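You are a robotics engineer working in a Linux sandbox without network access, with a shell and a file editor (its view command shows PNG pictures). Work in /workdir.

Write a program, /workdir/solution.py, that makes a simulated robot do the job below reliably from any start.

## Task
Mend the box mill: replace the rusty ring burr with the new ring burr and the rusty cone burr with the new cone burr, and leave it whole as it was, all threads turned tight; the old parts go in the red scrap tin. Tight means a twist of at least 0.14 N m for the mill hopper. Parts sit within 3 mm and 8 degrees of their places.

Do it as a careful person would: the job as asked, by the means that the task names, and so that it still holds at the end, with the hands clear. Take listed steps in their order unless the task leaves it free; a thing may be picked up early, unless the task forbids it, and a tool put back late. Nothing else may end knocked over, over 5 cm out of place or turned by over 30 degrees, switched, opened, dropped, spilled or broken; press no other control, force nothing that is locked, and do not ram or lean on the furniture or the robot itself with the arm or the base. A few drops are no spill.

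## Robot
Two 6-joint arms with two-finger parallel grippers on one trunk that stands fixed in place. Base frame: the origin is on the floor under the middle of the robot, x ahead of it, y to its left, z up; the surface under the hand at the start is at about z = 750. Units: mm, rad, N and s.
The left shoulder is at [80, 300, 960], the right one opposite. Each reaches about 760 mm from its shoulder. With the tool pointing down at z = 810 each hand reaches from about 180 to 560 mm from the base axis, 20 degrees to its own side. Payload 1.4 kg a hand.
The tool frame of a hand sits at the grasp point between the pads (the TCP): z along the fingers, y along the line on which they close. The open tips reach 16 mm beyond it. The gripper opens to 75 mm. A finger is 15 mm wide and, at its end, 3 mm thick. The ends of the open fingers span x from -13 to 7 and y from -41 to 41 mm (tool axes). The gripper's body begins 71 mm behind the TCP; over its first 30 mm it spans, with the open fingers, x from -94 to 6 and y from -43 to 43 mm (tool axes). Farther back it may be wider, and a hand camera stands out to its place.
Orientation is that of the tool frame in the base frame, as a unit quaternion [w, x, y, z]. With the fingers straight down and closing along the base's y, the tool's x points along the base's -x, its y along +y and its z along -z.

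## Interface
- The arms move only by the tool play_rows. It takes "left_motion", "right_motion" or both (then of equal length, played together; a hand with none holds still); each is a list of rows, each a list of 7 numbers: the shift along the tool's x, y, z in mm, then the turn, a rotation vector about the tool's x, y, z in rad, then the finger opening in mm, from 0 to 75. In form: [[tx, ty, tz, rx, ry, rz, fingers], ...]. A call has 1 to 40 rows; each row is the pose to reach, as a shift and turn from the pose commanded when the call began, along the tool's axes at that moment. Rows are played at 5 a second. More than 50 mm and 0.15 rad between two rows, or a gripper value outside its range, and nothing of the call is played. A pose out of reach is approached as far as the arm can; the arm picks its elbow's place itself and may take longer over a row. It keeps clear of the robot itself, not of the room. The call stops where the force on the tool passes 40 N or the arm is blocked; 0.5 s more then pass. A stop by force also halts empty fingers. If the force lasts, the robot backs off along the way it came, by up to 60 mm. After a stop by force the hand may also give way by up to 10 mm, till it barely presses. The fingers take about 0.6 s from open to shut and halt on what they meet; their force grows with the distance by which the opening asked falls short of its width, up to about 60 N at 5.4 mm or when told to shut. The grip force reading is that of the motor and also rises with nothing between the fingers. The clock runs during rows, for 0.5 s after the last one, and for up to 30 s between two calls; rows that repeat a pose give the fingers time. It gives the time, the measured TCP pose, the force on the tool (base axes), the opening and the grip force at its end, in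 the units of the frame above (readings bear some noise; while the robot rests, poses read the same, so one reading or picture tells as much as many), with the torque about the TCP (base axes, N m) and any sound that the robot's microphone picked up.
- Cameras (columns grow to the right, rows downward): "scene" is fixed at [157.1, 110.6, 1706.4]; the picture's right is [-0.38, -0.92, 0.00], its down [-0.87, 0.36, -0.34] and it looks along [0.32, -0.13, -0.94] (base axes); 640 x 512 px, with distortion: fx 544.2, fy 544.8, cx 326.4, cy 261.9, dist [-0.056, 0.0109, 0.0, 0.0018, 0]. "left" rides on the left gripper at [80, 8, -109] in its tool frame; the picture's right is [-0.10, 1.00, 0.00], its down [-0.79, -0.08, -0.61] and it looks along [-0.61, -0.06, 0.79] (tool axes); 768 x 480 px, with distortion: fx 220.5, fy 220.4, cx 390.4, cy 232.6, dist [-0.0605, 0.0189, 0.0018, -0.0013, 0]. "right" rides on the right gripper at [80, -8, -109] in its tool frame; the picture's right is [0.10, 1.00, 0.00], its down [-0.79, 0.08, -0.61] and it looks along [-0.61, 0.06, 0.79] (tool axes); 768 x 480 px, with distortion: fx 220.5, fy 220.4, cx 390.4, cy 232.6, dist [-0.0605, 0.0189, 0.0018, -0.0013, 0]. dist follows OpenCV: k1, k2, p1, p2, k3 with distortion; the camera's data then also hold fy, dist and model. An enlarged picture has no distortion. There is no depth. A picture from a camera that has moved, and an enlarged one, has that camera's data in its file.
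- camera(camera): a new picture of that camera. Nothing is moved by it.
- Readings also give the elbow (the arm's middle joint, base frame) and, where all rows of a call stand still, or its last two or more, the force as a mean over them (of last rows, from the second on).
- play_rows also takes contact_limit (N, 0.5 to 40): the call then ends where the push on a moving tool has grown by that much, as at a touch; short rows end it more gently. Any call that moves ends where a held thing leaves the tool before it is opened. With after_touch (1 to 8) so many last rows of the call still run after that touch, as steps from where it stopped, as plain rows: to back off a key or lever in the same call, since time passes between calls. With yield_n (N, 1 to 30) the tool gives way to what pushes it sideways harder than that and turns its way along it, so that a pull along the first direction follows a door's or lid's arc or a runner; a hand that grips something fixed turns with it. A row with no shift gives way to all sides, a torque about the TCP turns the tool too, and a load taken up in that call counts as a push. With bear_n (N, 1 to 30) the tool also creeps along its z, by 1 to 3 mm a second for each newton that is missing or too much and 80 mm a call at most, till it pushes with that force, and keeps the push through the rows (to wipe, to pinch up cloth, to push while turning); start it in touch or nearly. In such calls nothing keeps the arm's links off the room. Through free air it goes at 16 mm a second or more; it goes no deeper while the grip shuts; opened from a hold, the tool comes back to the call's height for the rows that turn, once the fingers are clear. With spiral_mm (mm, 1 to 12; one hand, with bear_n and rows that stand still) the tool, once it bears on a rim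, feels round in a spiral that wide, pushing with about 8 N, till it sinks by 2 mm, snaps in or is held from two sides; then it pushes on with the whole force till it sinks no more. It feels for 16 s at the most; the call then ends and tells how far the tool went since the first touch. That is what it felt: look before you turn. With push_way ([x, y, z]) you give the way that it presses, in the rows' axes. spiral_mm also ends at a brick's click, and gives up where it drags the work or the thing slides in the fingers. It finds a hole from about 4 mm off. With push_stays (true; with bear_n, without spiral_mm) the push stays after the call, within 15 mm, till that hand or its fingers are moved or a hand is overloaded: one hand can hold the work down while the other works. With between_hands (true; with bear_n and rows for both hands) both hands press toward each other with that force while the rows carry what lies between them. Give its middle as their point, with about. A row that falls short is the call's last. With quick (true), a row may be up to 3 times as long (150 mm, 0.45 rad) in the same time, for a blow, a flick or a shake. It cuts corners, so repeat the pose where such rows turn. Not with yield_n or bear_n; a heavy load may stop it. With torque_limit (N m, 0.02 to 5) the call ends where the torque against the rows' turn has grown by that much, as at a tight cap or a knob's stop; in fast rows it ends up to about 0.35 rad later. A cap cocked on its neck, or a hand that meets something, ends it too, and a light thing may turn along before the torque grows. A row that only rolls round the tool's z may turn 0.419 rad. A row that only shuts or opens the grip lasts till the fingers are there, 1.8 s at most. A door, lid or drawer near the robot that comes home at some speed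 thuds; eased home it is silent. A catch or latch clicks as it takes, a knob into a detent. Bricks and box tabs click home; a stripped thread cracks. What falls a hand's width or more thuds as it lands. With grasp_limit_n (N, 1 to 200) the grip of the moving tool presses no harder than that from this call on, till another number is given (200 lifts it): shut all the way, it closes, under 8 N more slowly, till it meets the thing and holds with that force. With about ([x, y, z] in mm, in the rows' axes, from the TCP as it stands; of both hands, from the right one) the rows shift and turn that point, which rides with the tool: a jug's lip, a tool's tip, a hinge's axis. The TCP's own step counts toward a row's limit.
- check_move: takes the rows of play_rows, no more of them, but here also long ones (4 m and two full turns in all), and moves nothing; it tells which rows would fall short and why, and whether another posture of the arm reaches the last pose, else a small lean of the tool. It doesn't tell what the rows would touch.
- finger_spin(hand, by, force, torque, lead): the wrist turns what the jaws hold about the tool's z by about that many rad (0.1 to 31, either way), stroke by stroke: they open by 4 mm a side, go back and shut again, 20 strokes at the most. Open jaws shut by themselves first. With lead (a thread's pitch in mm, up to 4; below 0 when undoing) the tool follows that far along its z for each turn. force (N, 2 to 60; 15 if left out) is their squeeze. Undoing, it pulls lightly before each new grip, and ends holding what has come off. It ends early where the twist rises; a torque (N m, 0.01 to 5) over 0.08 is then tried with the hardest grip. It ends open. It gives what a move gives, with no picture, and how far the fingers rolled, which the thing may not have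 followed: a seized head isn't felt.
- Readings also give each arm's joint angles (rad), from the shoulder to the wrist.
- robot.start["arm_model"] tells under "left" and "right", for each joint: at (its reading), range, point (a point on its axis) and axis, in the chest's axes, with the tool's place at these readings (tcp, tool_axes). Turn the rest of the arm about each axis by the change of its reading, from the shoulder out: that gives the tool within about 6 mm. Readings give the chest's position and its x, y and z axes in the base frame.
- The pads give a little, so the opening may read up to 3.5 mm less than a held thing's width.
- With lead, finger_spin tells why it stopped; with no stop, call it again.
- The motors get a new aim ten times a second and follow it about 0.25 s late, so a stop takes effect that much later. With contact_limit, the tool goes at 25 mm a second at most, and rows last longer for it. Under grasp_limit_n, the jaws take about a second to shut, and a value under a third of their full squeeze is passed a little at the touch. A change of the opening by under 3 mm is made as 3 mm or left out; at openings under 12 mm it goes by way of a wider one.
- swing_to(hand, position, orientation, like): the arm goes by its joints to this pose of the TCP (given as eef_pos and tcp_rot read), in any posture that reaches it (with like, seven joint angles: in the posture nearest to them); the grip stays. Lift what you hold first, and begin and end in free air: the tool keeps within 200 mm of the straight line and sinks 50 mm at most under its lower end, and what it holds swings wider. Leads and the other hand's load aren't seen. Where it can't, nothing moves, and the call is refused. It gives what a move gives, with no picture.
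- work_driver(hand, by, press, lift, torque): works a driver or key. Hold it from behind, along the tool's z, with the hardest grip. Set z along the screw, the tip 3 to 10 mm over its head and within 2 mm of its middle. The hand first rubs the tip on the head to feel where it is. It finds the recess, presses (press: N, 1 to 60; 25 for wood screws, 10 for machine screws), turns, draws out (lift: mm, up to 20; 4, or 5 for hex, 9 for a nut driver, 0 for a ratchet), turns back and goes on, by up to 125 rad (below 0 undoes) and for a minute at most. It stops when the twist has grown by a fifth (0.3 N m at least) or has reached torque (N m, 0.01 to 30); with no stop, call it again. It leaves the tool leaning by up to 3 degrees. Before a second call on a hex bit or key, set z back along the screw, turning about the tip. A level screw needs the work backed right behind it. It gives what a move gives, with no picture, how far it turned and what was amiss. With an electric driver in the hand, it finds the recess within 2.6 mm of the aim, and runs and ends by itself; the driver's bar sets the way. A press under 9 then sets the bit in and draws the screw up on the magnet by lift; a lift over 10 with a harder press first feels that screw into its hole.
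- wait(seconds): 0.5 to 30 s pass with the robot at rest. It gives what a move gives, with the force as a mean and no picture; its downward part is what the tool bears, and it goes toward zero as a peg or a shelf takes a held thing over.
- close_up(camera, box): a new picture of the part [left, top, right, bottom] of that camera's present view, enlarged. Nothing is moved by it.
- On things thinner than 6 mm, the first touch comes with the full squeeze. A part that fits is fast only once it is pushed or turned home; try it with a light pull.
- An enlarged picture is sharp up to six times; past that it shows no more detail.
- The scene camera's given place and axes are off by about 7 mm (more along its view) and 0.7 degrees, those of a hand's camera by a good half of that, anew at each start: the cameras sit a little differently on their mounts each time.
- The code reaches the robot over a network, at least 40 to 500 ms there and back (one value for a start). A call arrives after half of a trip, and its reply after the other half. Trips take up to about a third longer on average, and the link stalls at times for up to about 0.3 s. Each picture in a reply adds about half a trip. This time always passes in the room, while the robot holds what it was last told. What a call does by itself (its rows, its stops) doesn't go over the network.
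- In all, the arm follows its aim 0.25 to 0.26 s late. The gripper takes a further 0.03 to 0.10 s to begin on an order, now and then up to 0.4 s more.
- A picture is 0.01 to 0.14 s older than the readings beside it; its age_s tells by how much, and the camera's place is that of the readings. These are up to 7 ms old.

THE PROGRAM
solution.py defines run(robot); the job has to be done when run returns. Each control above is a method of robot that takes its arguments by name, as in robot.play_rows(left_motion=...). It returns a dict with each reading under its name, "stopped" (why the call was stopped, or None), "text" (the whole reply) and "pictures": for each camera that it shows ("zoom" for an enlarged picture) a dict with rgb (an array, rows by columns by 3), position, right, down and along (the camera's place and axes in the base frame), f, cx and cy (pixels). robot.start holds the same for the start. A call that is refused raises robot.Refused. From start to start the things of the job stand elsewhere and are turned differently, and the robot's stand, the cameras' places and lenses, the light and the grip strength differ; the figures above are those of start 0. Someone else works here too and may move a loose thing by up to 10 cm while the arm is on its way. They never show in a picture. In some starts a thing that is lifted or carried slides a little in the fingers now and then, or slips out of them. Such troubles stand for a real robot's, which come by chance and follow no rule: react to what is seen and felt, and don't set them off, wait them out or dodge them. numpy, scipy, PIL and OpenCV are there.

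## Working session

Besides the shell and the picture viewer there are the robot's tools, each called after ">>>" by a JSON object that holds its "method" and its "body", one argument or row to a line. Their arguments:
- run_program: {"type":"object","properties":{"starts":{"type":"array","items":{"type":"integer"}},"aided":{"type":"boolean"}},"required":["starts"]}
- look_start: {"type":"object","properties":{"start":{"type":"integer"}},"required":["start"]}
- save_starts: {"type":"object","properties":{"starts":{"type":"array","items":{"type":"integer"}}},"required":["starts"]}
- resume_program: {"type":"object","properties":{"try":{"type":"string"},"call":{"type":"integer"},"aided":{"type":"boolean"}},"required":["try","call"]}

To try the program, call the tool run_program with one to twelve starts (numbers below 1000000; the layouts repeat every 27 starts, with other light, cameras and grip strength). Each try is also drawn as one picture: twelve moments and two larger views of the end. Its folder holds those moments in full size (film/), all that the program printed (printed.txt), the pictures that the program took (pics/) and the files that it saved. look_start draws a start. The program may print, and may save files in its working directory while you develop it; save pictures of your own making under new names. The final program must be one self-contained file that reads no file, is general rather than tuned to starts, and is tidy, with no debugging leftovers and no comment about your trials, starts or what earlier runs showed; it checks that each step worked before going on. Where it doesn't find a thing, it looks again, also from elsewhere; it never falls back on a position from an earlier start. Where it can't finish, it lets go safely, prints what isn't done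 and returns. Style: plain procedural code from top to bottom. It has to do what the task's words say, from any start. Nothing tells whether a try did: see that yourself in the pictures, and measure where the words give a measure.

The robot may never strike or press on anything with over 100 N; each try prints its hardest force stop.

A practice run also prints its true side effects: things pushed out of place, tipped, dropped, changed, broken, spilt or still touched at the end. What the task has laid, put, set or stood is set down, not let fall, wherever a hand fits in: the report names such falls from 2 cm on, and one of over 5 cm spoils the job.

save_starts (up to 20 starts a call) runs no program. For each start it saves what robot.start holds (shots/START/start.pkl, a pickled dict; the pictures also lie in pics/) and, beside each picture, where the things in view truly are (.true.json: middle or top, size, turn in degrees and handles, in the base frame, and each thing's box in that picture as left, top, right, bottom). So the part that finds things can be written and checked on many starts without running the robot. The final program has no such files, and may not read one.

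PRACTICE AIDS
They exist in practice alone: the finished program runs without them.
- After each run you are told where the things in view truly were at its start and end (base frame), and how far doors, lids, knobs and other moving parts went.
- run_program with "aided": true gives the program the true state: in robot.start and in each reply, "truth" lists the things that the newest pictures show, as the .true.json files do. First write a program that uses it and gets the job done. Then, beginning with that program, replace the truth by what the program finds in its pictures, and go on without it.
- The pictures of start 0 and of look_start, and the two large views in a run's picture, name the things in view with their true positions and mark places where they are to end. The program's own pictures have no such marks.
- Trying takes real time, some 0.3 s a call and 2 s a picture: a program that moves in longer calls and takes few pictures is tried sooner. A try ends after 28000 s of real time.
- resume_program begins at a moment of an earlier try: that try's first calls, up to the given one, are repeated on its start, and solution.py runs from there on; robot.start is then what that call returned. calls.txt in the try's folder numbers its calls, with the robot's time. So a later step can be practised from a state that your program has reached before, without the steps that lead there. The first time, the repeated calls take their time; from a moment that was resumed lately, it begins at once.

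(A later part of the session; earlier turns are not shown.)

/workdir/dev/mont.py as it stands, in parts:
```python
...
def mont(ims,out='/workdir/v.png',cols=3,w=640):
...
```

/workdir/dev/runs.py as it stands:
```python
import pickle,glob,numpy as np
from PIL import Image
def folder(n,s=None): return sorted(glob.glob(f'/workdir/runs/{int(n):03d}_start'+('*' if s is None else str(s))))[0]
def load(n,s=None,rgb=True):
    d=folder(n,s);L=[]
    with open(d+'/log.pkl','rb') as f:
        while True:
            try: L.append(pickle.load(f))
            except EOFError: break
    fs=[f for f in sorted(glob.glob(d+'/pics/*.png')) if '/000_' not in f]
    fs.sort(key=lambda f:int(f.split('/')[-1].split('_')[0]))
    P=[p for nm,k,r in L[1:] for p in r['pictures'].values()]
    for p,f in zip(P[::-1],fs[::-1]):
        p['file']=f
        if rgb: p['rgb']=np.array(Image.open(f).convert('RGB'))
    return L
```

>>> {"method": "run_program", "body": {
  "starts": [147,148,149,150,151,152,153,154,155,156,157,158],
  "aided": false
}}

```text
start 147: the program ran to its end; ended at 932 s after 483 calls; force stops 0; side effects: none; picture: runs/037_start147/film.png
truly, at the start (base frame, mm): box mill middle [485.0, 191.0, 826.0], turned -68.0 degrees; new ring burr middle [457.0, -222.0, 776.0], turned -42.0 degrees; new cone burr middle [488.0, -285.0, 783.0], turned 0.0 degrees; mill hopper middle [485.0, 191.0, 860.0], turned -68.0 degrees; mill crank middle [498.0, 159.0, 906.0], turned -68.0 degrees; rusty ring burr middle [485.0, 191.0, 845.0], turned -68.0 degrees; rusty cone burr middle [485.0, 191.0, 852.0], turned -68.0 degrees; red scrap tin top [484.0, -16.0, 754.0], turned 36.0 degrees; spares board middle [488.0, -250.0, 758.0], turned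 -90.0 degrees; red scrap tin middle [484.0, -16.0, 764.0], turned 36.0 degrees; shallow washing basket middle [410.0, 640.0, 772.0], turned 0.0 degrees; blue gym shorts middle [420.0, 648.0, 785.0], its own corners (two of the hem, then the upper outer ends) [[451.0, 691.0, 755.0], [353.0, 671.0, 755.0], [354.0, 709.0, 774.0], [430.0, 758.0, 756.0]], the middle of its top edge [334.0, 646.0, 807.0], 21% lying open
truly, at the end (base frame, mm): box mill middle [485.0, 191.0, 826.0], turned -69.0 degrees; new ring burr middle [485.0, 191.0, 845.0], turned 59.0 degrees; new cone burr middle [485.0, 191.0, 852.0], turned 9.0 degrees; mill hopper middle [485.0, 191.0, 860.0], turned -107.0 degrees; mill crank middle [497.0, 159.0, 906.0], turned -69.0 degrees; rusty ring burr middle [509.0, -26.0, 764.0], turned -80.0 degrees; rusty cone burr middle [470.0, -7.0, 771.0], turned -90.0 degrees; red scrap tin top [484.0, -16.0, 754.0], turned 36.0 degrees; blue gym shorts middle [420.0, 648.0, 785.0], its own corners (two of the hem, then the upper outer ends) [[451.0, 691.0, 755.0], [353.0, 671.0, 755.0], [354.0, 709.0, 774.0], [430.0, 758.0, 756.0]], the middle of its top edge [334.0, 646.0, 807.0], 21% lying open; shallow washing basket middle [410.0, 640.0, 772.0], turned 0.0 degrees; spares board middle [488.0, -250.0, 758.0], turned -90.0 degrees
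Trouble: the new ring is not where it was
Trouble: the new cone is not where it was
Trouble: the new cone slipped from the fingers
The mill is mended and the old burrs are in the tin.

start 148: the program ran to its end; ended at 718 s after 386 calls; force stops 0; side effects: none; picture: runs/037_start148/film.png
truly, at the start (base frame, mm): box mill middle [384.0, 156.0, 826.0], turned -42.0 degrees; new ring burr middle [528.0, -192.0, 776.0], turned 10.0 degrees; new cone burr middle [475.0, -300.0, 759.0], turned 157.0 degrees; mill hopper middle [384.0, 156.0, 860.0], turned -42.0 degrees; mill crank middle [410.0, 133.0, 906.0], turned -42.0 degrees; rusty ring burr middle [384.0, 156.0, 845.0], turned -42.0 degrees; rusty cone burr middle [384.0, 156.0, 852.0], turned -42.0 degrees; red scrap tin top [477.0, -25.0, 754.0], turned -5.0 degrees; spares board middle [488.0, -200.0, 758.0], turned -90.0 degrees; red scrap tin middle [477.0, -25.0, 764.0], turned -5.0 degrees; shallow washing basket middle [410.0, 690.0, 772.0], turned 0.0 degrees; blue gym shorts middle [420.0, 698.0, 785.0], its own corners (two of the hem, then the upper outer ends) [[451.0, 741.0, 755.0], [353.0, 721.0, 755.0], [354.0, 759.0, 774.0], [430.0, 808.0, 756.0]], the middle of its top edge [334.0, 696.0, 807.0], 21% lying open
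truly, at the end (base frame, mm): box mill middle [384.0, 156.0, 826.0], turned -42.0 degrees; new ring burr middle [385.0, 156.0, 845.0], turned 129.0 degrees; new cone burr middle [384.0, 156.0, 852.0], turned 164.0 degrees; mill hopper middle [384.0, 156.0, 860.0], turned -7.0 degrees; mill crank middle [410.0, 133.0, 906.0], turned -42.0 degrees; rusty ring burr middle [509.0, -20.0, 764.0], turned -30.0 degrees; rusty cone burr middle [448.0, -14.0, 771.0], turned -32.0 degrees; red scrap tin top [477.0, -25.0, 754.0], turned -5.0 degrees; blue gym shorts middle [420.0, 698.0, 785.0], its own corners (two of the hem, then the upper outer ends) [[451.0, 741.0, 755.0], [353.0, 721.0, 755.0], [354.0, 759.0, 774.0], [430.0, 808.0, 756.0]], the middle of its top edge [334.0, 696.0, 807.0], 21% lying open; shallow washing basket middle [410.0, 690.0, 772.0], turned 0.0 degrees; spares board middle [488.0, -200.0, 758.0], turned -90.0 degrees
The mill is mended and the old burrs are in the tin.

start 149: the program ran to its end; ended at 817 s after 446 calls; force stops 0; side effects: none; picture: runs/037_start149/film.png
truly, at the start (base frame, mm): box mill middle [512.0, 204.0, 826.0], turned -64.0 degrees; new ring burr middle [529.0, -302.0, 776.0], turned -19.0 degrees; new cone burr middle [407.0, -188.0, 759.0], turned -76.0 degrees; mill hopper middle [512.0, 204.0, 860.0], turned -64.0 degrees; mill crank middle [528.0, 173.0, 906.0], turned -64.0 degrees; rusty ring burr middle [512.0, 204.0, 845.0], turned -64.0 degrees; rusty cone burr middle [512.0, 204.0, 852.0], turned -64.0 degrees; red scrap tin top [561.0, -1.0, 754.0], turned -39.0 degrees; spares board middle [488.0, -250.0, 758.0], turned -90.0 degrees; shallow washing basket middle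 [410.0, 640.0, 772.0], turned 0.0 degrees; blue gym shorts middle [420.0, 648.0, 785.0], its own corners (two of the hem, then the upper outer ends) [[451.0, 691.0, 755.0], [353.0, 671.0, 755.0], [354.0, 709.0, 774.0], [430.0, 758.0, 756.0]], the middle of its top edge [334.0, 646.0, 807.0], 21% lying open; red scrap tin middle [561.0, -1.0, 764.0], turned -39.0 degrees
truly, at the end (base frame, mm): box mill middle [512.0, 204.0, 826.0], turned -64.0 degrees; new ring burr middle [511.0, 204.0, 845.0], turned 92.0 degrees; new cone burr middle [512.0, 203.0, 852.0], turned -170.0 degrees; mill hopper middle [512.0, 204.0, 860.0], turned 20.0 degrees; mill crank middle [527.0, 172.0, 906.0], turned -65.0 degrees; rusty ring burr middle [575.0, -24.0, 764.0], turned -80.0 degrees; rusty cone burr middle [542.0, 15.0, 771.0], turned -106.0 degrees; red scrap tin top [561.0, -1.0, 754.0], turned -39.0 degrees; blue gym shorts middle [420.0, 648.0, 785.0], its own corners (two of the hem, then the upper outer ends) [[451.0, 691.0, 755.0], [353.0, 671.0, 755.0], [354.0, 709.0, 774.0], [430.0, 758.0, 756.0]], the middle of its top edge [334.0, 646.0, 807.0], 21% lying open; shallow washing basket middle [410.0, 640.0, 772.0], turned 0.0 degrees; spares board middle [488.0, -250.0, 758.0], turned -90.0 degrees
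Trouble: the rusty cone slipped from the fingers
Trouble: the tin is not where it was
Trouble: the new ring is not where it was
The mill is mended and the old burrs are in the tin.

start 150: the program ran to its end; ended at 778 s after 404 calls; force stops 0; side effects: none; picture: runs/037_start150/film.png
truly, at the start (base frame, mm): box mill middle [444.0, 193.0, 826.0], turned -92.0 degrees; new ring burr middle [497.0, -218.0, 771.0], turned -112.0 degrees; new cone burr middle [502.0, -45.0, 759.0], turned 19.0 degrees; mill hopper middle [444.0, 193.0, 860.0], turned -92.0 degrees; mill crank middle [442.0, 159.0, 906.0], turned -92.0 degrees; rusty ring burr middle [444.0, 193.0, 845.0], turned -92.0 degrees; rusty cone burr middle [444.0, 193.0, 852.0], turned -92.0 degrees; red scrap tin top [613.0, 92.0, 754.0], turned 50.0 degrees; spares board middle [538.0, -150.0, 758.0], turned -90.0 degrees; red scrap tin middle [613.0, 92.0, 764.0], turned 50.0 degrees
truly, at the end (base frame, mm): box mill middle [443.0, 193.0, 826.0], turned -92.0 degrees; new ring burr middle [443.0, 193.0, 845.0], turned -13.0 degrees; new cone burr middle [444.0, 194.0, 852.0], turned 172.0 degrees; mill hopper middle [443.0, 193.0, 860.0], turned -58.0 degrees; mill crank middle [442.0, 159.0, 906.0], turned -92.0 degrees; rusty ring burr middle [636.0, 104.0, 764.0], turned -50.0 degrees; rusty cone burr middle [600.0, 81.0, 771.0], turned -67.0 degrees; red scrap tin top [613.0, 92.0, 754.0], turned 50.0 degrees; blue gym shorts middle [470.0, 748.0, 785.0], its own corners (two of the hem, then the upper outer ends) [[501.0, 791.0, 755.0], [403.0, 771.0, 755.0], [404.0, 809.0, 774.0], [480.0, 858.0, 756.0]], the middle of its top edge [384.0, 746.0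, 807.0], 21% lying open; shallow washing basket middle [460.0, 740.0, 772.0], turned 0.0 degrees; spares board middle [538.0, -150.0, 758.0], turned -90.0 degrees
Trouble: the new cone lies otherwise than it seemed
Trouble: the hopper slipped from the fingers
Trouble: the tin is not where it was
Trouble: there is no room for the rusty cone as it is held
Trouble: the tin is not where it was
The mill is mended and the old burrs are in the tin.

start 151: the program ran to its end; ended at 704 s after 398 calls; force stops 0; side effects: none; picture: runs/037_start151/film.png
truly, at the start (base frame, mm): box mill middle [454.0, 183.0, 826.0], turned -97.0 degrees; new ring burr middle [445.0, -215.0, 776.0], turned -165.0 degrees; new cone burr middle [411.0, -276.0, 759.0], turned -107.0 degrees; mill hopper middle [454.0, 183.0, 860.0], turned -97.0 degrees; mill crank middle [449.0, 149.0, 906.0], turned -97.0 degrees; rusty cone burr middle [454.0, 183.0, 852.0], turned -97.0 degrees; red scrap tin top [550.0, -51.0, 754.0], turned -48.0 degrees; spares board middle [488.0, -250.0, 758.0], turned -90.0 degrees; red scrap tin middle [550.0, -51.0, 764.0], turned -48.0 degrees; shallow washing basket middle [410.0, 640.0, 772.0], turned 0.0 degrees; blue gym shorts middle [420.0, 648.0, 785.0], its own corners (two of the hem, then the upper outer ends) [[451.0, 691.0, 755.0], [353.0, 671.0, 755.0], [354.0, 709.0, 774.0], [430.0, 758.0, 756.0]], the middle of its top edge [334.0, 646.0, 807.0], 21% lying open
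truly, at the end (base frame, mm): box mill middle [454.0, 183.0, 826.0], turned -97.0 degrees; new ring burr middle [453.0, 183.0, 845.0], turned -79.0 degrees; new cone burr middle [454.0, 183.0, 852.0], turned 147.0 degrees; mill hopper middle [454.0, 183.0, 860.0], turned -57.0 degrees; mill crank middle [450.0, 149.0, 906.0], turned -97.0 degrees; rusty ring burr middle [564.0, -64.0, 764.0], turned -121.0 degrees; rusty cone burr middle [537.0, -33.0, 771.0], turned -103.0 degrees; red scrap tin top [550.0, -51.0, 754.0], turned -48.0 degrees; blue gym shorts middle [420.0, 648.0, 785.0], its own corners (two of the hem, then the upper outer ends) [[451.0, 691.0, 755.0], [353.0, 671.0, 755.0], [354.0, 709.0, 774.0], [430.0, 758.0, 756.0]], the middle of its top edge [334.0, 646.0, 807.0], 21% lying open; shallow washing basket middle [410.0, 640.0, 772.0], turned 0.0 degrees; spares board middle [488.0, -250.0, 758.0], turned -90.0 degrees
The mill is mended and the old burrs are in the tin.

start 152: the program ran to its end; ended at 841 s after 458 calls; force stops 0; side effects: none; picture: runs/037_start152/film.png
truly, at the start (base frame, mm): box mill middle [496.0, 222.0, 826.0], turned -135.0 degrees; new ring burr middle [516.0, -121.0, 771.0], turned -39.0 degrees; new cone burr middle [507.0, -269.0, 783.0], turned 71.0 degrees; mill hopper middle [496.0, 222.0, 860.0], turned -135.0 degrees; mill crank middle [472.0, 197.0, 906.0], turned -135.0 degrees; rusty ring burr middle [496.0, 222.0, 845.0], turned -135.0 degrees; rusty cone burr middle [496.0, 222.0, 852.0], turned -135.0 degrees; red scrap tin top [499.0, 17.0, 754.0], turned 19.0 degrees; spares board middle [538.0, -200.0, 758.0], turned -90.0 degrees; red scrap tin middle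 [499.0, 17.0, 764.0], turned 19.0 degrees; shallow washing basket middle [460.0, 690.0, 772.0], turned 0.0 degrees; blue gym shorts middle [470.0, 698.0, 785.0], its own corners (two of the hem, then the upper outer ends) [[501.0, 741.0, 755.0], [403.0, 721.0, 755.0], [404.0, 759.0, 774.0], [480.0, 808.0, 756.0]], the middle of its top edge [384.0, 696.0, 807.0], 21% lying open
truly, at the end (base frame, mm): box mill middle [496.0, 222.0, 826.0], turned -136.0 degrees; new ring burr middle [496.0, 223.0, 845.0], turned -4.0 degrees; new cone burr middle [497.0, 222.0, 852.0], turned 179.0 degrees; mill hopper middle [496.0, 222.0, 860.0], turned -102.0 degrees; mill crank middle [471.0, 199.0, 906.0], turned -137.0 degrees; rusty ring burr middle [534.0, 16.0, 764.0], turned -141.0 degrees; rusty cone burr middle [489.0, 21.0, 771.0], turned -172.0 degrees; red scrap tin top [499.0, 17.0, 754.0], turned 19.0 degrees; blue gym shorts middle [470.0, 698.0, 785.0], its own corners (two of the hem, then the upper outer ends) [[501.0, 741.0, 755.0], [403.0, 721.0, 755.0], [404.0, 759.0, 774.0], [480.0, 808.0, 756.0]], the middle of its top edge [384.0, 696.0, 807.0], 21% lying open; shallow washing basket middle [460.0, 690.0, 772.0], turned 0.0 degrees; spares board middle [538.0, -200.0, 758.0], turned -90.0 degrees
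Trouble: the new cone is not where it was
The mill is mended and the old burrs are in the tin.

start 153: the program ran to its end; ended at 711 s after 390 calls; force stops 0; side effects: none; picture: runs/037_start153/film.png
truly, at the start (base frame, mm): box mill middle [403.0, 236.0, 826.0], turned -117.0 degrees; new ring burr middle [508.0, -148.0, 776.0], turned 130.0 degrees; new cone burr middle [417.0, -107.0, 759.0], turned -112.0 degrees; mill hopper middle [403.0, 236.0, 860.0], turned -117.0 degrees; mill crank middle [388.0, 205.0, 906.0], turned -117.0 degrees; rusty ring burr middle [403.0, 236.0, 845.0], turned -117.0 degrees; rusty cone burr middle [403.0, 236.0, 852.0], turned -117.0 degrees; red scrap tin top [468.0, 44.0, 754.0], turned -180.0 degrees; spares board middle [488.0, -150.0, 758.0], turned -90.0 degrees; red scrap tin middle [468.0, 44.0, 764.0], turned -180.0 degrees
truly, at the end (base frame, mm): box mill middle [403.0, 236.0, 826.0], turned -117.0 degrees; new ring burr middle [403.0, 236.0, 845.0], turned -86.0 degrees; new cone burr middle [403.0, 236.0, 852.0], turned 2.0 degrees; mill hopper middle [403.0, 236.0, 860.0], turned -62.0 degrees; mill crank middle [388.0, 205.0, 906.0], turned -117.0 degrees; rusty ring burr middle [501.0, 45.0, 764.0], turned -111.0 degrees; rusty cone burr middle [457.0, 42.0, 771.0], turned -145.0 degrees; red scrap tin top [468.0, 44.0, 754.0], turned -180.0 degrees; blue gym shorts middle [420.0, 748.0, 785.0], its own corners (two of the hem, then the upper outer ends) [[451.0, 791.0, 755.0], [353.0, 771.0, 755.0], [354.0, 809.0, 774.0], [430.0, 858.0, 756.0]], the middle of its top edge [334.0, 746.0, 807.0], 21% lying open; shallow washing basket middle [410.0, 740.0, 772.0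], turned 0.0 degrees; spares board middle [488.0, -150.0, 758.0], turned -90.0 degrees
Trouble: the hopper is not where it was
The mill is mended and the old burrs are in the tin.

start 154: the program ran to its end; ended at 688 s after 387 calls; force stops 0; side effects: none; picture: runs/037_start154/film.png
truly, at the start (base frame, mm): box mill middle [478.0, 259.0, 826.0], turned -127.0 degrees; new ring burr middle [539.0, -190.0, 770.0], turned 174.0 degrees; new cone burr middle [453.0, -290.0, 783.0], turned -51.0 degrees; mill hopper middle [478.0, 259.0, 860.0], turned -127.0 degrees; mill crank middle [457.0, 231.0, 906.0], turned -127.0 degrees; rusty ring burr middle [478.0, 259.0, 845.0], turned -127.0 degrees; rusty cone burr middle [478.0, 259.0, 852.0], turned -127.0 degrees; red scrap tin top [467.0, -70.0, 754.0], turned 81.0 degrees; spares board middle [488.0, -250.0, 758.0], turned -90.0 degrees; blue gym shorts middle [420.0, 648.0, 785.0], its own corners (two of the hem, then the upper outer ends) [[451.0, 691.0, 755.0], [353.0, 671.0, 755.0], [354.0, 709.0, 774.0], [430.0, 758.0, 756.0]], the middle of its top edge [334.0, 646.0, 807.0], 21% lying open; shallow washing basket middle [410.0, 640.0, 772.0], turned 0.0 degrees; red scrap tin middle [467.0, -70.0, 764.0], turned 81.0 degrees
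truly, at the end (base frame, mm): box mill middle [478.0, 259.0, 826.0], turned -127.0 degrees; new ring burr middle [477.0, 259.0, 845.0], turned -122.0 degrees; new cone burr middle [478.0, 258.0, 852.0], turned 60.0 degrees; mill hopper middle [478.0, 259.0, 860.0], turned -121.0 degrees; mill crank middle [457.0, 231.0, 906.0], turned -127.0 degrees; rusty ring burr middle [476.0, -94.0, 764.0], turned -160.0 degrees; rusty cone burr middle [464.0, -60.0, 771.0], turned -169.0 degrees; red scrap tin top [467.0, -70.0, 754.0], turned 81.0 degrees; blue gym shorts middle [420.0, 648.0, 785.0], its own corners (two of the hem, then the upper outer ends) [[451.0, 691.0, 755.0], [353.0, 671.0, 755.0], [354.0, 709.0, 774.0], [430.0, 758.0, 756.0]], the middle of its top edge [334.0, 646.0, 807.0], 21% lying open; shallow washing basket middle [410.0, 640.0, 772.0], turned 0.0 degrees; spares board middle [488.0, -250.0, 758.0], turned -90.0 degrees
The mill is mended and the old burrs are in the tin.

start 155: the program ran to its end; ended at 707 s after 424 calls; force stops 0; side effects: none; picture: runs/037_start155/film.png
truly, at the start (base frame, mm): box mill middle [491.0, 297.0, 826.0], turned -81.0 degrees; new ring burr middle [461.0, -110.0, 776.0], turned -15.0 degrees; new cone burr middle [565.0, -94.0, 759.0], turned -70.0 degrees; mill hopper middle [491.0, 297.0, 860.0], turned -81.0 degrees; mill crank middle [496.0, 263.0, 906.0], turned -81.0 degrees; rusty ring burr middle [491.0, 297.0, 845.0], turned -81.0 degrees; rusty cone burr middle [491.0, 297.0, 852.0], turned -81.0 degrees; red scrap tin top [475.0, 41.0, 754.0], turned -131.0 degrees; spares board middle [488.0, -150.0, 758.0], turned -90.0 degrees; shallow washing basket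 middle [410.0, 740.0, 772.0], turned 0.0 degrees; blue gym shorts middle [420.0, 748.0, 785.0], its own corners (two of the hem, then the upper outer ends) [[451.0, 791.0, 755.0], [353.0, 771.0, 755.0], [354.0, 809.0, 774.0], [430.0, 858.0, 756.0]], the middle of its top edge [334.0, 746.0, 807.0], 21% lying open; red scrap tin middle [475.0, 41.0, 764.0], turned -131.0 degrees
truly, at the end (base frame, mm): box mill middle [491.0, 297.0, 826.0], turned -81.0 degrees; new ring burr middle [490.0, 297.0, 845.0], turned 24.0 degrees; new cone burr middle [491.0, 297.0, 852.0], turned 161.0 degrees; mill hopper middle [491.0, 297.0, 860.0], turned -37.0 degrees; mill crank middle [496.0, 263.0, 906.0], turned -81.0 degrees; rusty ring burr middle [443.0, 42.0, 764.0], turned -100.0 degrees; rusty cone burr middle [479.0, 39.0, 771.0], turned -110.0 degrees; red scrap tin top [475.0, 41.0, 754.0], turned -131.0 degrees; blue gym shorts middle [420.0, 748.0, 785.0], its own corners (two of the hem, then the upper outer ends) [[451.0, 791.0, 755.0], [353.0, 771.0, 755.0], [354.0, 809.0, 774.0], [430.0, 858.0, 756.0]], the middle of its top edge [334.0, 746.0, 807.0], 21% lying open; shallow washing basket middle [410.0, 740.0, 772.0], turned 0.0 degrees; spares board middle [488.0, -150.0, 758.0], turned -90.0 degrees
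The mill is mended and the old burrs are in the tin.

start 156: the program ran to its end; ended at 694 s after 404 calls; force stops 0; side effects: none; picture: runs/037_start156/film.png
truly, at the start (base frame, mm): box mill middle [463.0, 177.0, 826.0], turned -62.0 degrees; new ring burr middle [439.0, -262.0, 770.0], turned -136.0 degrees; new cone burr middle [523.0, -227.0, 783.0], turned 104.0 degrees; mill hopper middle [463.0, 177.0, 860.0], turned -62.0 degrees; mill crank middle [480.0, 147.0, 906.0], turned -62.0 degrees; red scrap tin top [538.0, -17.0, 754.0], turned -2.0 degrees; spares board middle [488.0, -200.0, 758.0], turned -90.0 degrees; red scrap tin middle [538.0, -17.0, 764.0], turned -2.0 degrees; shallow washing basket middle [410.0, 690.0, 772.0], turned 0.0 degrees; blue gym shorts middle [420.0, 698.0, 785.0], its own corners (two of the hem, then the upper outer ends) [[451.0, 741.0, 755.0], [353.0, 721.0, 755.0], [354.0, 759.0, 774.0], [430.0, 808.0, 756.0]], the middle of its top edge [334.0, 696.0, 807.0], 21% lying open
truly, at the end (base frame, mm): box mill middle [463.0, 178.0, 826.0], turned -62.0 degrees; new ring burr middle [463.0, 179.0, 845.0], turned -27.0 degrees; new cone burr middle [463.0, 179.0, 852.0], turned -147.0 degrees; mill hopper middle [463.0, 178.0, 860.0], turned -18.0 degrees; mill crank middle [479.0, 148.0, 906.0], turned -62.0 degrees; rusty ring burr middle [563.0, -18.0, 764.0], turned -60.0 degrees; rusty cone burr middle [509.0, -17.0, 771.0], turned -70.0 degrees; red scrap tin top [538.0, -17.0, 754.0], turned -2.0 degrees; blue gym shorts middle [420.0, 698.0, 785.0], its own corners (two of the hem, then the upper outer ends) [[451.0, 741.0, 755.0], [353.0, 721.0, 755.0], [354.0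, 759.0, 774.0], [430.0, 808.0, 756.0]], the middle of its top edge [334.0, 696.0, 807.0], 21% lying open; shallow washing basket middle [410.0, 690.0, 772.0], turned 0.0 degrees; spares board middle [488.0, -200.0, 758.0], turned -90.0 degrees
The mill is mended and the old burrs are in the tin.

start 157: the program ran to its end; ended at 948 s after 437 calls; force stops 0; side effects: none; picture: runs/037_start157/film.png
truly, at the start (base frame, mm): box mill middle [495.0, 255.0, 826.0], turned -114.0 degrees; new ring burr middle [440.0, -342.0, 770.0], turned 180.0 degrees; new cone burr middle [453.0, -266.0, 783.0], turned 92.0 degrees; mill hopper middle [495.0, 255.0, 860.0], turned -114.0 degrees; mill crank middle [481.0, 223.0, 906.0], turned -114.0 degrees; rusty ring burr middle [495.0, 255.0, 845.0], turned -114.0 degrees; rusty cone burr middle [495.0, 255.0, 852.0], turned -114.0 degrees; red scrap tin top [402.0, 8.0, 754.0], turned -126.0 degrees; spares board middle [438.0, -250.0, 758.0], turned -90.0 degrees; blue gym shorts middle [370.0, 648.0, 785.0], its own corners (two of the hem, then the upper outer ends) [[401.0, 691.0, 755.0], [303.0, 671.0, 755.0], [304.0, 709.0, 774.0], [380.0, 758.0, 756.0]], the middle of its top edge [284.0, 646.0, 807.0], 21% lying open; shallow washing basket middle [360.0, 640.0, 772.0], turned 0.0 degrees; red scrap tin middle [402.0, 8.0, 764.0], turned -126.0 degrees
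truly, at the end (base frame, mm): box mill middle [496.0, 255.0, 826.0], turned -114.0 degrees; new ring burr middle [495.0, 255.0, 845.0], turned 9.0 degrees; new cone burr middle [495.0, 255.0, 852.0], turned -121.0 degrees; mill hopper middle [496.0, 255.0, 860.0], turned -113.0 degrees; mill crank middle [482.0, 223.0, 906.0], turned -114.0 degrees; rusty ring burr middle [407.0, 47.0, 764.0], turned -139.0 degrees; rusty cone burr middle [405.0, 6.0, 771.0], turned -147.0 degrees; red scrap tin top [402.0, 8.0, 754.0], turned -126.0 degrees; blue gym shorts middle [370.0, 648.0, 785.0], its own corners (two of the hem, then the upper outer ends) [[401.0, 691.0, 755.0], [303.0, 671.0, 755.0], [304.0, 709.0, 774.0], [380.0, 758.0, 756.0]], the middle of its top edge [284.0, 646.0, 807.0], 21% lying open; shallow washing basket middle [360.0, 640.0, 772.0], turned 0.0 degrees; spares board middle [438.0, -250.0, 758.0], turned -90.0 degrees
Trouble: the new ring is not where it was
Trouble: the rusty ring slipped from the fingers
The mill is mended and the old burrs are in the tin.

start 158: the program ran to its end; ended at 913 s after 518 calls; force stops 0; side effects: none; picture: runs/037_start158/film.png
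truly, at the start (base frame, mm): box mill middle [460.0, 259.0, 826.0], turned -55.0 degrees; new ring burr middle [509.0, -120.0, 776.0], turned -57.0 degrees; new cone burr middle [600.0, -211.0, 759.0], turned 161.0 degrees; mill hopper middle [460.0, 259.0, 860.0], turned -55.0 degrees; mill crank middle [480.0, 231.0, 906.0], turned -55.0 degrees; rusty ring burr middle [460.0, 259.0, 845.0], turned -55.0 degrees; rusty cone burr middle [460.0, 259.0, 852.0], turned -55.0 degrees; red scrap tin top [621.0, 61.0, 754.0], turned 180.0 degrees; spares board middle [538.0, -100.0, 758.0], turned -90.0 degrees; shallow washing basket middle [460.0, 790.0, 772.0], turned 0.0 degrees; blue gym shorts middle [470.0, 798.0, 785.0], its own corners (two of the hem, then the upper outer ends) [[501.0, 841.0, 755.0], [403.0, 821.0, 755.0], [404.0, 859.0, 774.0], [480.0, 908.0, 756.0]], the middle of its top edge [384.0, 796.0, 807.0], 21% lying open; red scrap tin middle [621.0, 61.0, 764.0], turned 180.0 degrees
truly, at the end (base frame, mm): box mill middle [460.0, 260.0, 826.0], turned -56.0 degrees; new ring burr middle [461.0, 259.0, 845.0], turned 36.0 degrees; new cone burr middle [460.0, 260.0, 852.0], turned -68.0 degrees; mill hopper middle [460.0, 260.0, 860.0], turned -2.0 degrees; mill crank middle [479.0, 231.0, 906.0], turned -56.0 degrees; rusty ring burr middle [640.0, 58.0, 764.0], turned -60.0 degrees; rusty cone burr middle [587.0, 56.0, 771.0], turned -49.0 degrees; red scrap tin top [621.0, 61.0, 754.0], turned 180.0 degrees; blue gym shorts middle [470.0, 798.0, 785.0], its own corners (two of the hem, then the upper outer ends) [[501.0, 841.0, 755.0], [403.0, 821.0, 755.0], [404.0, 859.0, 774.0], [480.0, 908.0, 756.0]], the middle of its top edge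 [384.0, 796.0, 807.0], 21% lying open
Trouble: the new cone slipped from the fingers
The mill is mended and the old burrs are in the tin.
```

View /workdir/runs/037_start150/film.png

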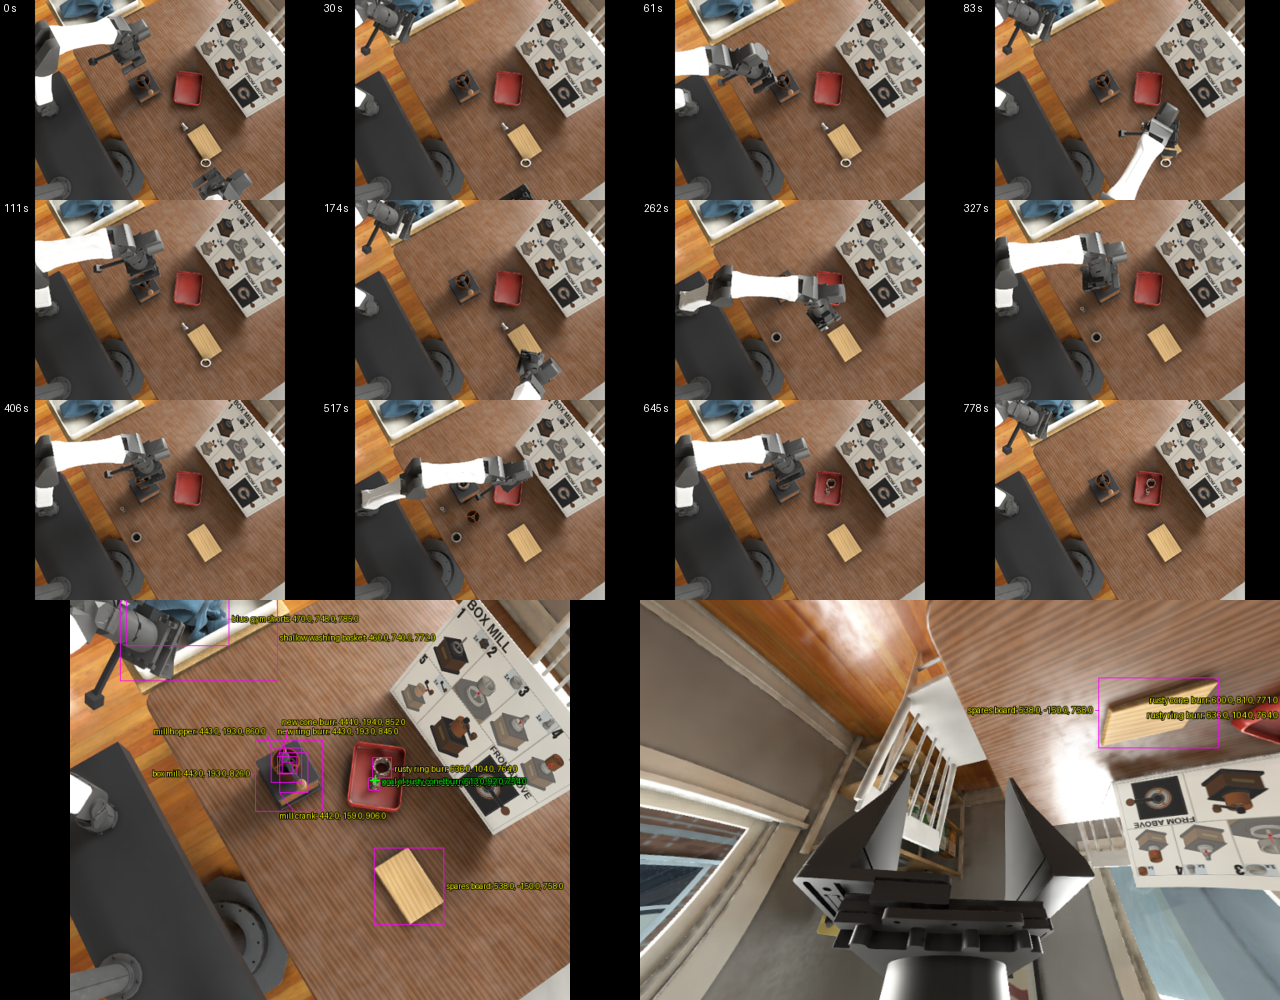

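```bash
cd /workdir; ls runs/037_start150 | head; ls runs/037_start150/pics | wc -l; head -c 1500 runs/037_start150/calls.txt; grep -n -i "slip\|thud\|left the\|leaves" runs/037_start1*/calls.txt | head -20
```

```text
calls.txt
film
film.png
pics
printed.txt
solution.py
274
1 2.6 s play_rows
2 2.7 s camera
3 9.3 s close_up
4 14.9 s close_up
5 16.1 s close_up
6 21.8 s play_rows
7 24.3 s play_rows
8 24.5 s camera
9 30.1 s close_up
10 33.9 s play_rows
11 34.0 s camera
12 38.4 s play_rows
13 38.5 s camera
14 42.6 s close_up
15 46.9 s play_rows
16 50.0 s play_rows
17 50.2 s close_up
18 50.7 s close_up
19 56.1 s play_rows
20 56.2 s close_up
21 61.4 s play_rows
22 61.5 s close_up
23 66.8 s play_rows
24 66.9 s close_up
25 72.3 s play_rows
26 76.1 s play_rows
27 76.2 s close_up
28 77.5 s wait
29 77.6 s close_up
30 78.1 s close_up
31 82.7 s play_rows
32 82.8 s close_up
33 84.1 s wait
34 84.2 s close_up
35 88.8 s play_rows
36 89.0 s close_up
37 93.4 s play_rows
38 93.5 s close_up
39 94.8 s wait
40 94.9 s close_up
41 96.2 s wait
42 96.3 s close_up
43 102.4 s play_rows
44 106.7 s play_rows
45 106.9 s close_up
46 110.9 s play_rows
47 111.0 s close_up
48 111.7 s close_up
49 115.3 s play_rows
50 119.0 s play_rows
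51 119.2 s close_up
52 123.4 s play_rows
53 123.5 s close_up
54 127.7 s play_rows
55 127.8 s close_up
56 129.1 s wait
57 129.2 s close_up
58 132.1 s play_rows
59 132.3 s close_up
60 164.4 s play_rows
61 164.5 s close_up
62 165.1 s close_up
63 170.5 s play_rows
64 170.7 s close_up
65 172.8 s play_rows
66 174.1 s play_rows
67 175.7 s play_rows
68 176.6 s play_rows
69 176.7 s close_up
70 181.2 s play_rows
71 181.3 s close_up
72 182.6 s wait
73 182.7 s close_up
74 184.0 s wait
75 184.1 s close_up
76 185.4 s wait
77 187.3 s play_rows
78 188.1 s play_rows
79
```

```bash
cd /workdir; cat runs/037_start150/printed.txt; grep -n " camera" runs/037_start150/calls.txt runs/037_start149/calls.txt; ls runs/037_start150/pics | sed -n 1,12p; cat dev/mont.py; cat dev/refit.py | head -50
```

```text
Trouble: the new cone lies otherwise than it seemed
Trouble: the hopper slipped from the fingers
Trouble: the tin is not where it was
Trouble: there is no room for the rusty cone as it is held
Trouble: the tin is not where it was
The mill is mended and the old burrs are in the tin.
runs/037_start150/calls.txt:2:2 2.7 s camera
runs/037_start150/calls.txt:8:8 24.5 s camera
runs/037_start150/calls.txt:11:11 34.0 s camera
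runs/037_start150/calls.txt:13:13 38.5 s camera
runs/037_start150/calls.txt:224:224 504.1 s camera
runs/037_start150/calls.txt:233:233 516.7 s camera
runs/037_start149/calls.txt:2:2 2.7 s camera
runs/037_start149/calls.txt:7:7 23.4 s camera
runs/037_start149/calls.txt:249:249 497.4 s camera
000_left.json
000_left.png
000_right.json
000_right.png
000_scene.json
000_scene.png
002_left.json
002_left.png
003_zoom.json
003_zoom.png
005_zoom.json
005_zoom.png
import sys,glob,numpy as np
from PIL import Image
def mont(ims,out='/workdir/v.png',cols=3,w=640):
    L=[]
    for im in ims:
        if isinstance(im,str): im=Image.open(im).convert('RGB')
        else: im=Image.fromarray(np.ascontiguousarray(im))
        L.append(im.resize((w,int(round(im.height*w/im.width))),Image.LANCZOS))
    h=max(i.height for i in L);rows=(len(L)+cols-1)//cols
    M=Image.new('RGB',(w*min(cols,len(L)),h*rows))
    for i,im in enumerate(L): M.paste(im,(w*(i%cols),h*(i//cols)))
    M.save(out)
if __name__=='__main__':
    run=sorted(glob.glob(f'/workdir/runs/{int(sys.argv[1]):03d}_*'))[0]
    fs=[f for f in sorted(glob.glob(run+'/pics/*.png')) if '/000_' not in f]
    idx=eval(sys.argv[2]) if len(sys.argv)>2 else range(len(fs))
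    print(len(fs))
    mont([fs[i] for i in idx],cols=int(sys.argv[3]) if len(sys.argv)>3 else 3,w=int(sys.argv[4]) if len(sys.argv)>4 else 640)
import sys,glob,pickle,os
sys.path.insert(0,'/workdir/dev')
import core;from core import *
from runs import load
from PIL import Image
_L={}
def case(n,s,k):
    f=glob.glob(f'/workdir/runs/{n:03d}_start{s}/fits/{k:03d}_*.pkl')[0]
    pic,guess,found,score,st,tr=pickle.load(open(f,'rb'))
    if (n,s) not in _L: _L[n,s]=load(n,s,rgb=False)
    L=_L[n,s]
    p=next(p for i in range(min(k,len(L)-1),0,-1) for p in L[i][2]['pictures'].values() if abs(p['f']-pic['f'])<1e-6 and abs(p['cx']-pic['cx'])<1e-6)
    pic['rgb']=np.array(Image.open(p['file']).convert('RGB'));pic['img']=contrast(pic['rgb'])
    S.clear();S.update(st);S['robot']=None;S.setdefault('attempt',0)
    return pic,guess,found,score,tr
```

```bash
cd /workdir; sed -n 216,245p runs/037_start150/calls.txt | tr '\n' ';'; echo; sed -n 243,256p runs/037_start149/calls.txt | tr '\n' ';'; echo; ls runs/037_start150/pics/2[23]*.png; ls runs/037_start149/pics/2[45]*.png
```

```text
216 493.2 s play_rows;217 494.5 s play_rows;218 497.3 s play_rows;219 498.2 s play_rows;220 498.3 s close_up;221 501.8 s play_rows;222 502.0 s close_up;223 503.9 s play_rows;224 504.1 s camera;225 506.6 s close_up;226 509.6 s play_rows;227 509.8 s close_up;228 510.3 s close_up;229 512.5 s play_rows;230 514.6 s play_rows;231 514.8 s close_up;232 516.5 s play_rows;233 516.7 s camera;234 519.2 s close_up;235 522.2 s play_rows;236 522.4 s close_up;237 522.8 s close_up;238 524.5 s play_rows;239 525.4 s play_rows;240 526.8 s play_rows;241 528.5 s play_rows;242 530.0 s play_rows;243 530.1 s close_up;244 537.6 s play_rows;245 537.8 s close_up;
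243 490.9 s play_rows;244 491.1 s close_up;245 494.5 s play_rows;246 494.6 s close_up;247 496.4 s play_rows;248 497.3 s play_rows;249 497.4 s camera;250 500.3 s close_up;251 503.2 s play_rows;252 503.3 s close_up;253 503.7 s close_up;254 505.5 s play_rows;255 506.9 s play_rows;256 508.2 s play_rows;
runs/037_start150/pics/223_zoom.png
runs/037_start150/pics/225_zoom.png
runs/037_start150/pics/227_zoom.png
runs/037_start150/pics/230_zoom.png
runs/037_start150/pics/233_zoom.png
runs/037_start150/pics/234_zoom.png
runs/037_start150/pics/236_zoom.png
runs/037_start149/pics/241_zoom.png
runs/037_start149/pics/246_zoom.png
runs/037_start149/pics/248_zoom.png
runs/037_start149/pics/255_zoom.png
runs/037_start149/pics/257_zoom.png
runs/037_start149/pics/259_zoom.png
```

```bash
cd /workdir; cat > /tmp/m.py <<'EOF'
import sys,glob; sys.path.insert(0,'/workdir/dev')
from mont import mont
def pics(run):
    calls=[l.split() for l in open(run+'/calls.txt')]
    idx=[int(c[0]) for c in calls if c[3] in('camera','close_up')]
    fs=[f for f in sorted(glob.glob(run+'/pics/*.png')) if '/000_' not in f]
    print(len(idx),len(fs),fs[-3:],idx[-3:])
    return idx,fs
for r in ('037_start150','037_start149'): pics('/workdir/runs/'+r)
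EOF
python3 /tmp/m.py; ls runs/037_start150/pics/*.png | sed 's/.*\///' | tr '\n' ' '; cat runs/037_start150/pics/223_zoom.json | head -40
```

```text
134 134 ['/workdir/runs/037_start150/pics/433_zoom.png', '/workdir/runs/037_start150/pics/446_zoom.png', '/workdir/runs/037_start150/pics/447_zoom.png'] [390, 402, 403]
147 147 ['/workdir/runs/037_start149/pics/474_zoom.png', '/workdir/runs/037_start149/pics/488_zoom.png', '/workdir/runs/037_start149/pics/489_zoom.png'] [431, 444, 445]
000_left.png 000_right.png 000_scene.png 002_left.png 003_zoom.png 005_zoom.png 007_zoom.png 011_right.png 012_zoom.png 015_right.png 018_right.png 019_zoom.png 023_zoom.png 024_zoom.png 027_zoom.png 030_zoom.png 033_zoom.png 037_zoom.png 040_zoom.png 041_zoom.png 044_zoom.png 046_zoom.png 049_zoom.png 051_zoom.png 054_zoom.png 056_zoom.png 060_zoom.png 063_zoom.png 064_zoom.png 068_zoom.png 070_zoom.png 073_zoom.png 075_zoom.png 077_zoom.png 080_zoom.png 081_zoom.png 083_zoom.png 089_zoom.png 091_zoom.png 093_zoom.png 096_zoom.png 104_zoom.png 107_zoom.png 109_zoom.png 112_zoom.png 115_zoom.png 117_zoom.png 119_zoom.png 122_zoom.png 123_zoom.png 128_zoom.png 131_zoom.png 139_zoom.png 142_zoom.png 149_zoom.png 152_zoom.png 159_zoom.png 161_zoom.png 166_zoom.png 170_zoom.png 171_zoom.png 181_zoom.png 190_zoom.png 201_zoom.png 203_zoom.png 212_zoom.png 215_zoom.png 223_zoom.png 225_zoom.png 227_zoom.png 230_zoom.png 233_zoom.png 234_zoom.png 236_zoom.png 241_zoom.png 243_zoom.png 248_zoom.png 251_zoom.png 256_zoom.png 258_zoom.png 260_left.png 261_zoom.png 263_zoom.png 264_zoom.png 267_zoom.png 269_left.png 271_zoom.png 273_zoom.png 274_zoom.png 280_zoom.png 282_zoom.png 289_zoom.png 291_zoom.png 292_zoom.png 297_zoom.png 299_zoom.png 301_zoom.png 306_zoom.png 309_zoom.png 310_zoom.png 314_zoom.png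 315_zoom.png 324_zoom.png 325_zoom.png 327_zoom.png 332_zoom.png 335_zoom.png 336_zoom.png 339_zoom.png 340_zoom.png 349_zoom.png 350_zoom.png 352_zoom.png 358_zoom.png 360_zoom.png 361_zoom.png 364_zoom.png 365_zoom.png 374_zoom.png 375_zoom.png 377_zoom.png 379_zoom.png 388_zoom.png 397_zoom.png 407_zoom.png 413_zoom.png 415_zoom.png 418_zoom.png 419_zoom.png 421_zoom.png 426_zoom.png 428_zoom.png 429_zoom.png 432_zoom.png 433_zoom.png 446_zoom.png 447_zoom.png {"position": [324.1, 250.7, 1070.1], "right": [0.4766, 0.8788, 0.0217], "down": [0.5551, -0.32, 0.7677], "along": [0.6817, -0.3538, -0.6404], "f": 463.7, "cx": 385.1, "cy": 429.6, "age_s": 0.044}
```

```bash
cd /workdir; python3 - <<'EOF'
import sys; sys.path.insert(0,'/workdir/dev')
from mont import mont
p='/workdir/runs/037_start150/pics/'
import glob
fs=sorted(glob.glob('/workdir/runs/037_start149/pics/*.png'))
i=[k for k,f in enumerate(fs) if f.endswith('left.png') or f.endswith('right.png')][-1]
mont([p+'258_zoom.png',p+'263_zoom.png',p+'267_zoom.png',p+'273_zoom.png',fs[i-1],fs[i+2]],cols=3,w=600)
print(fs[i-1],fs[i+2])
EOF
```

```text
/workdir/runs/037_start149/pics/281_zoom.png /workdir/runs/037_start149/pics/288_zoom.png
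```

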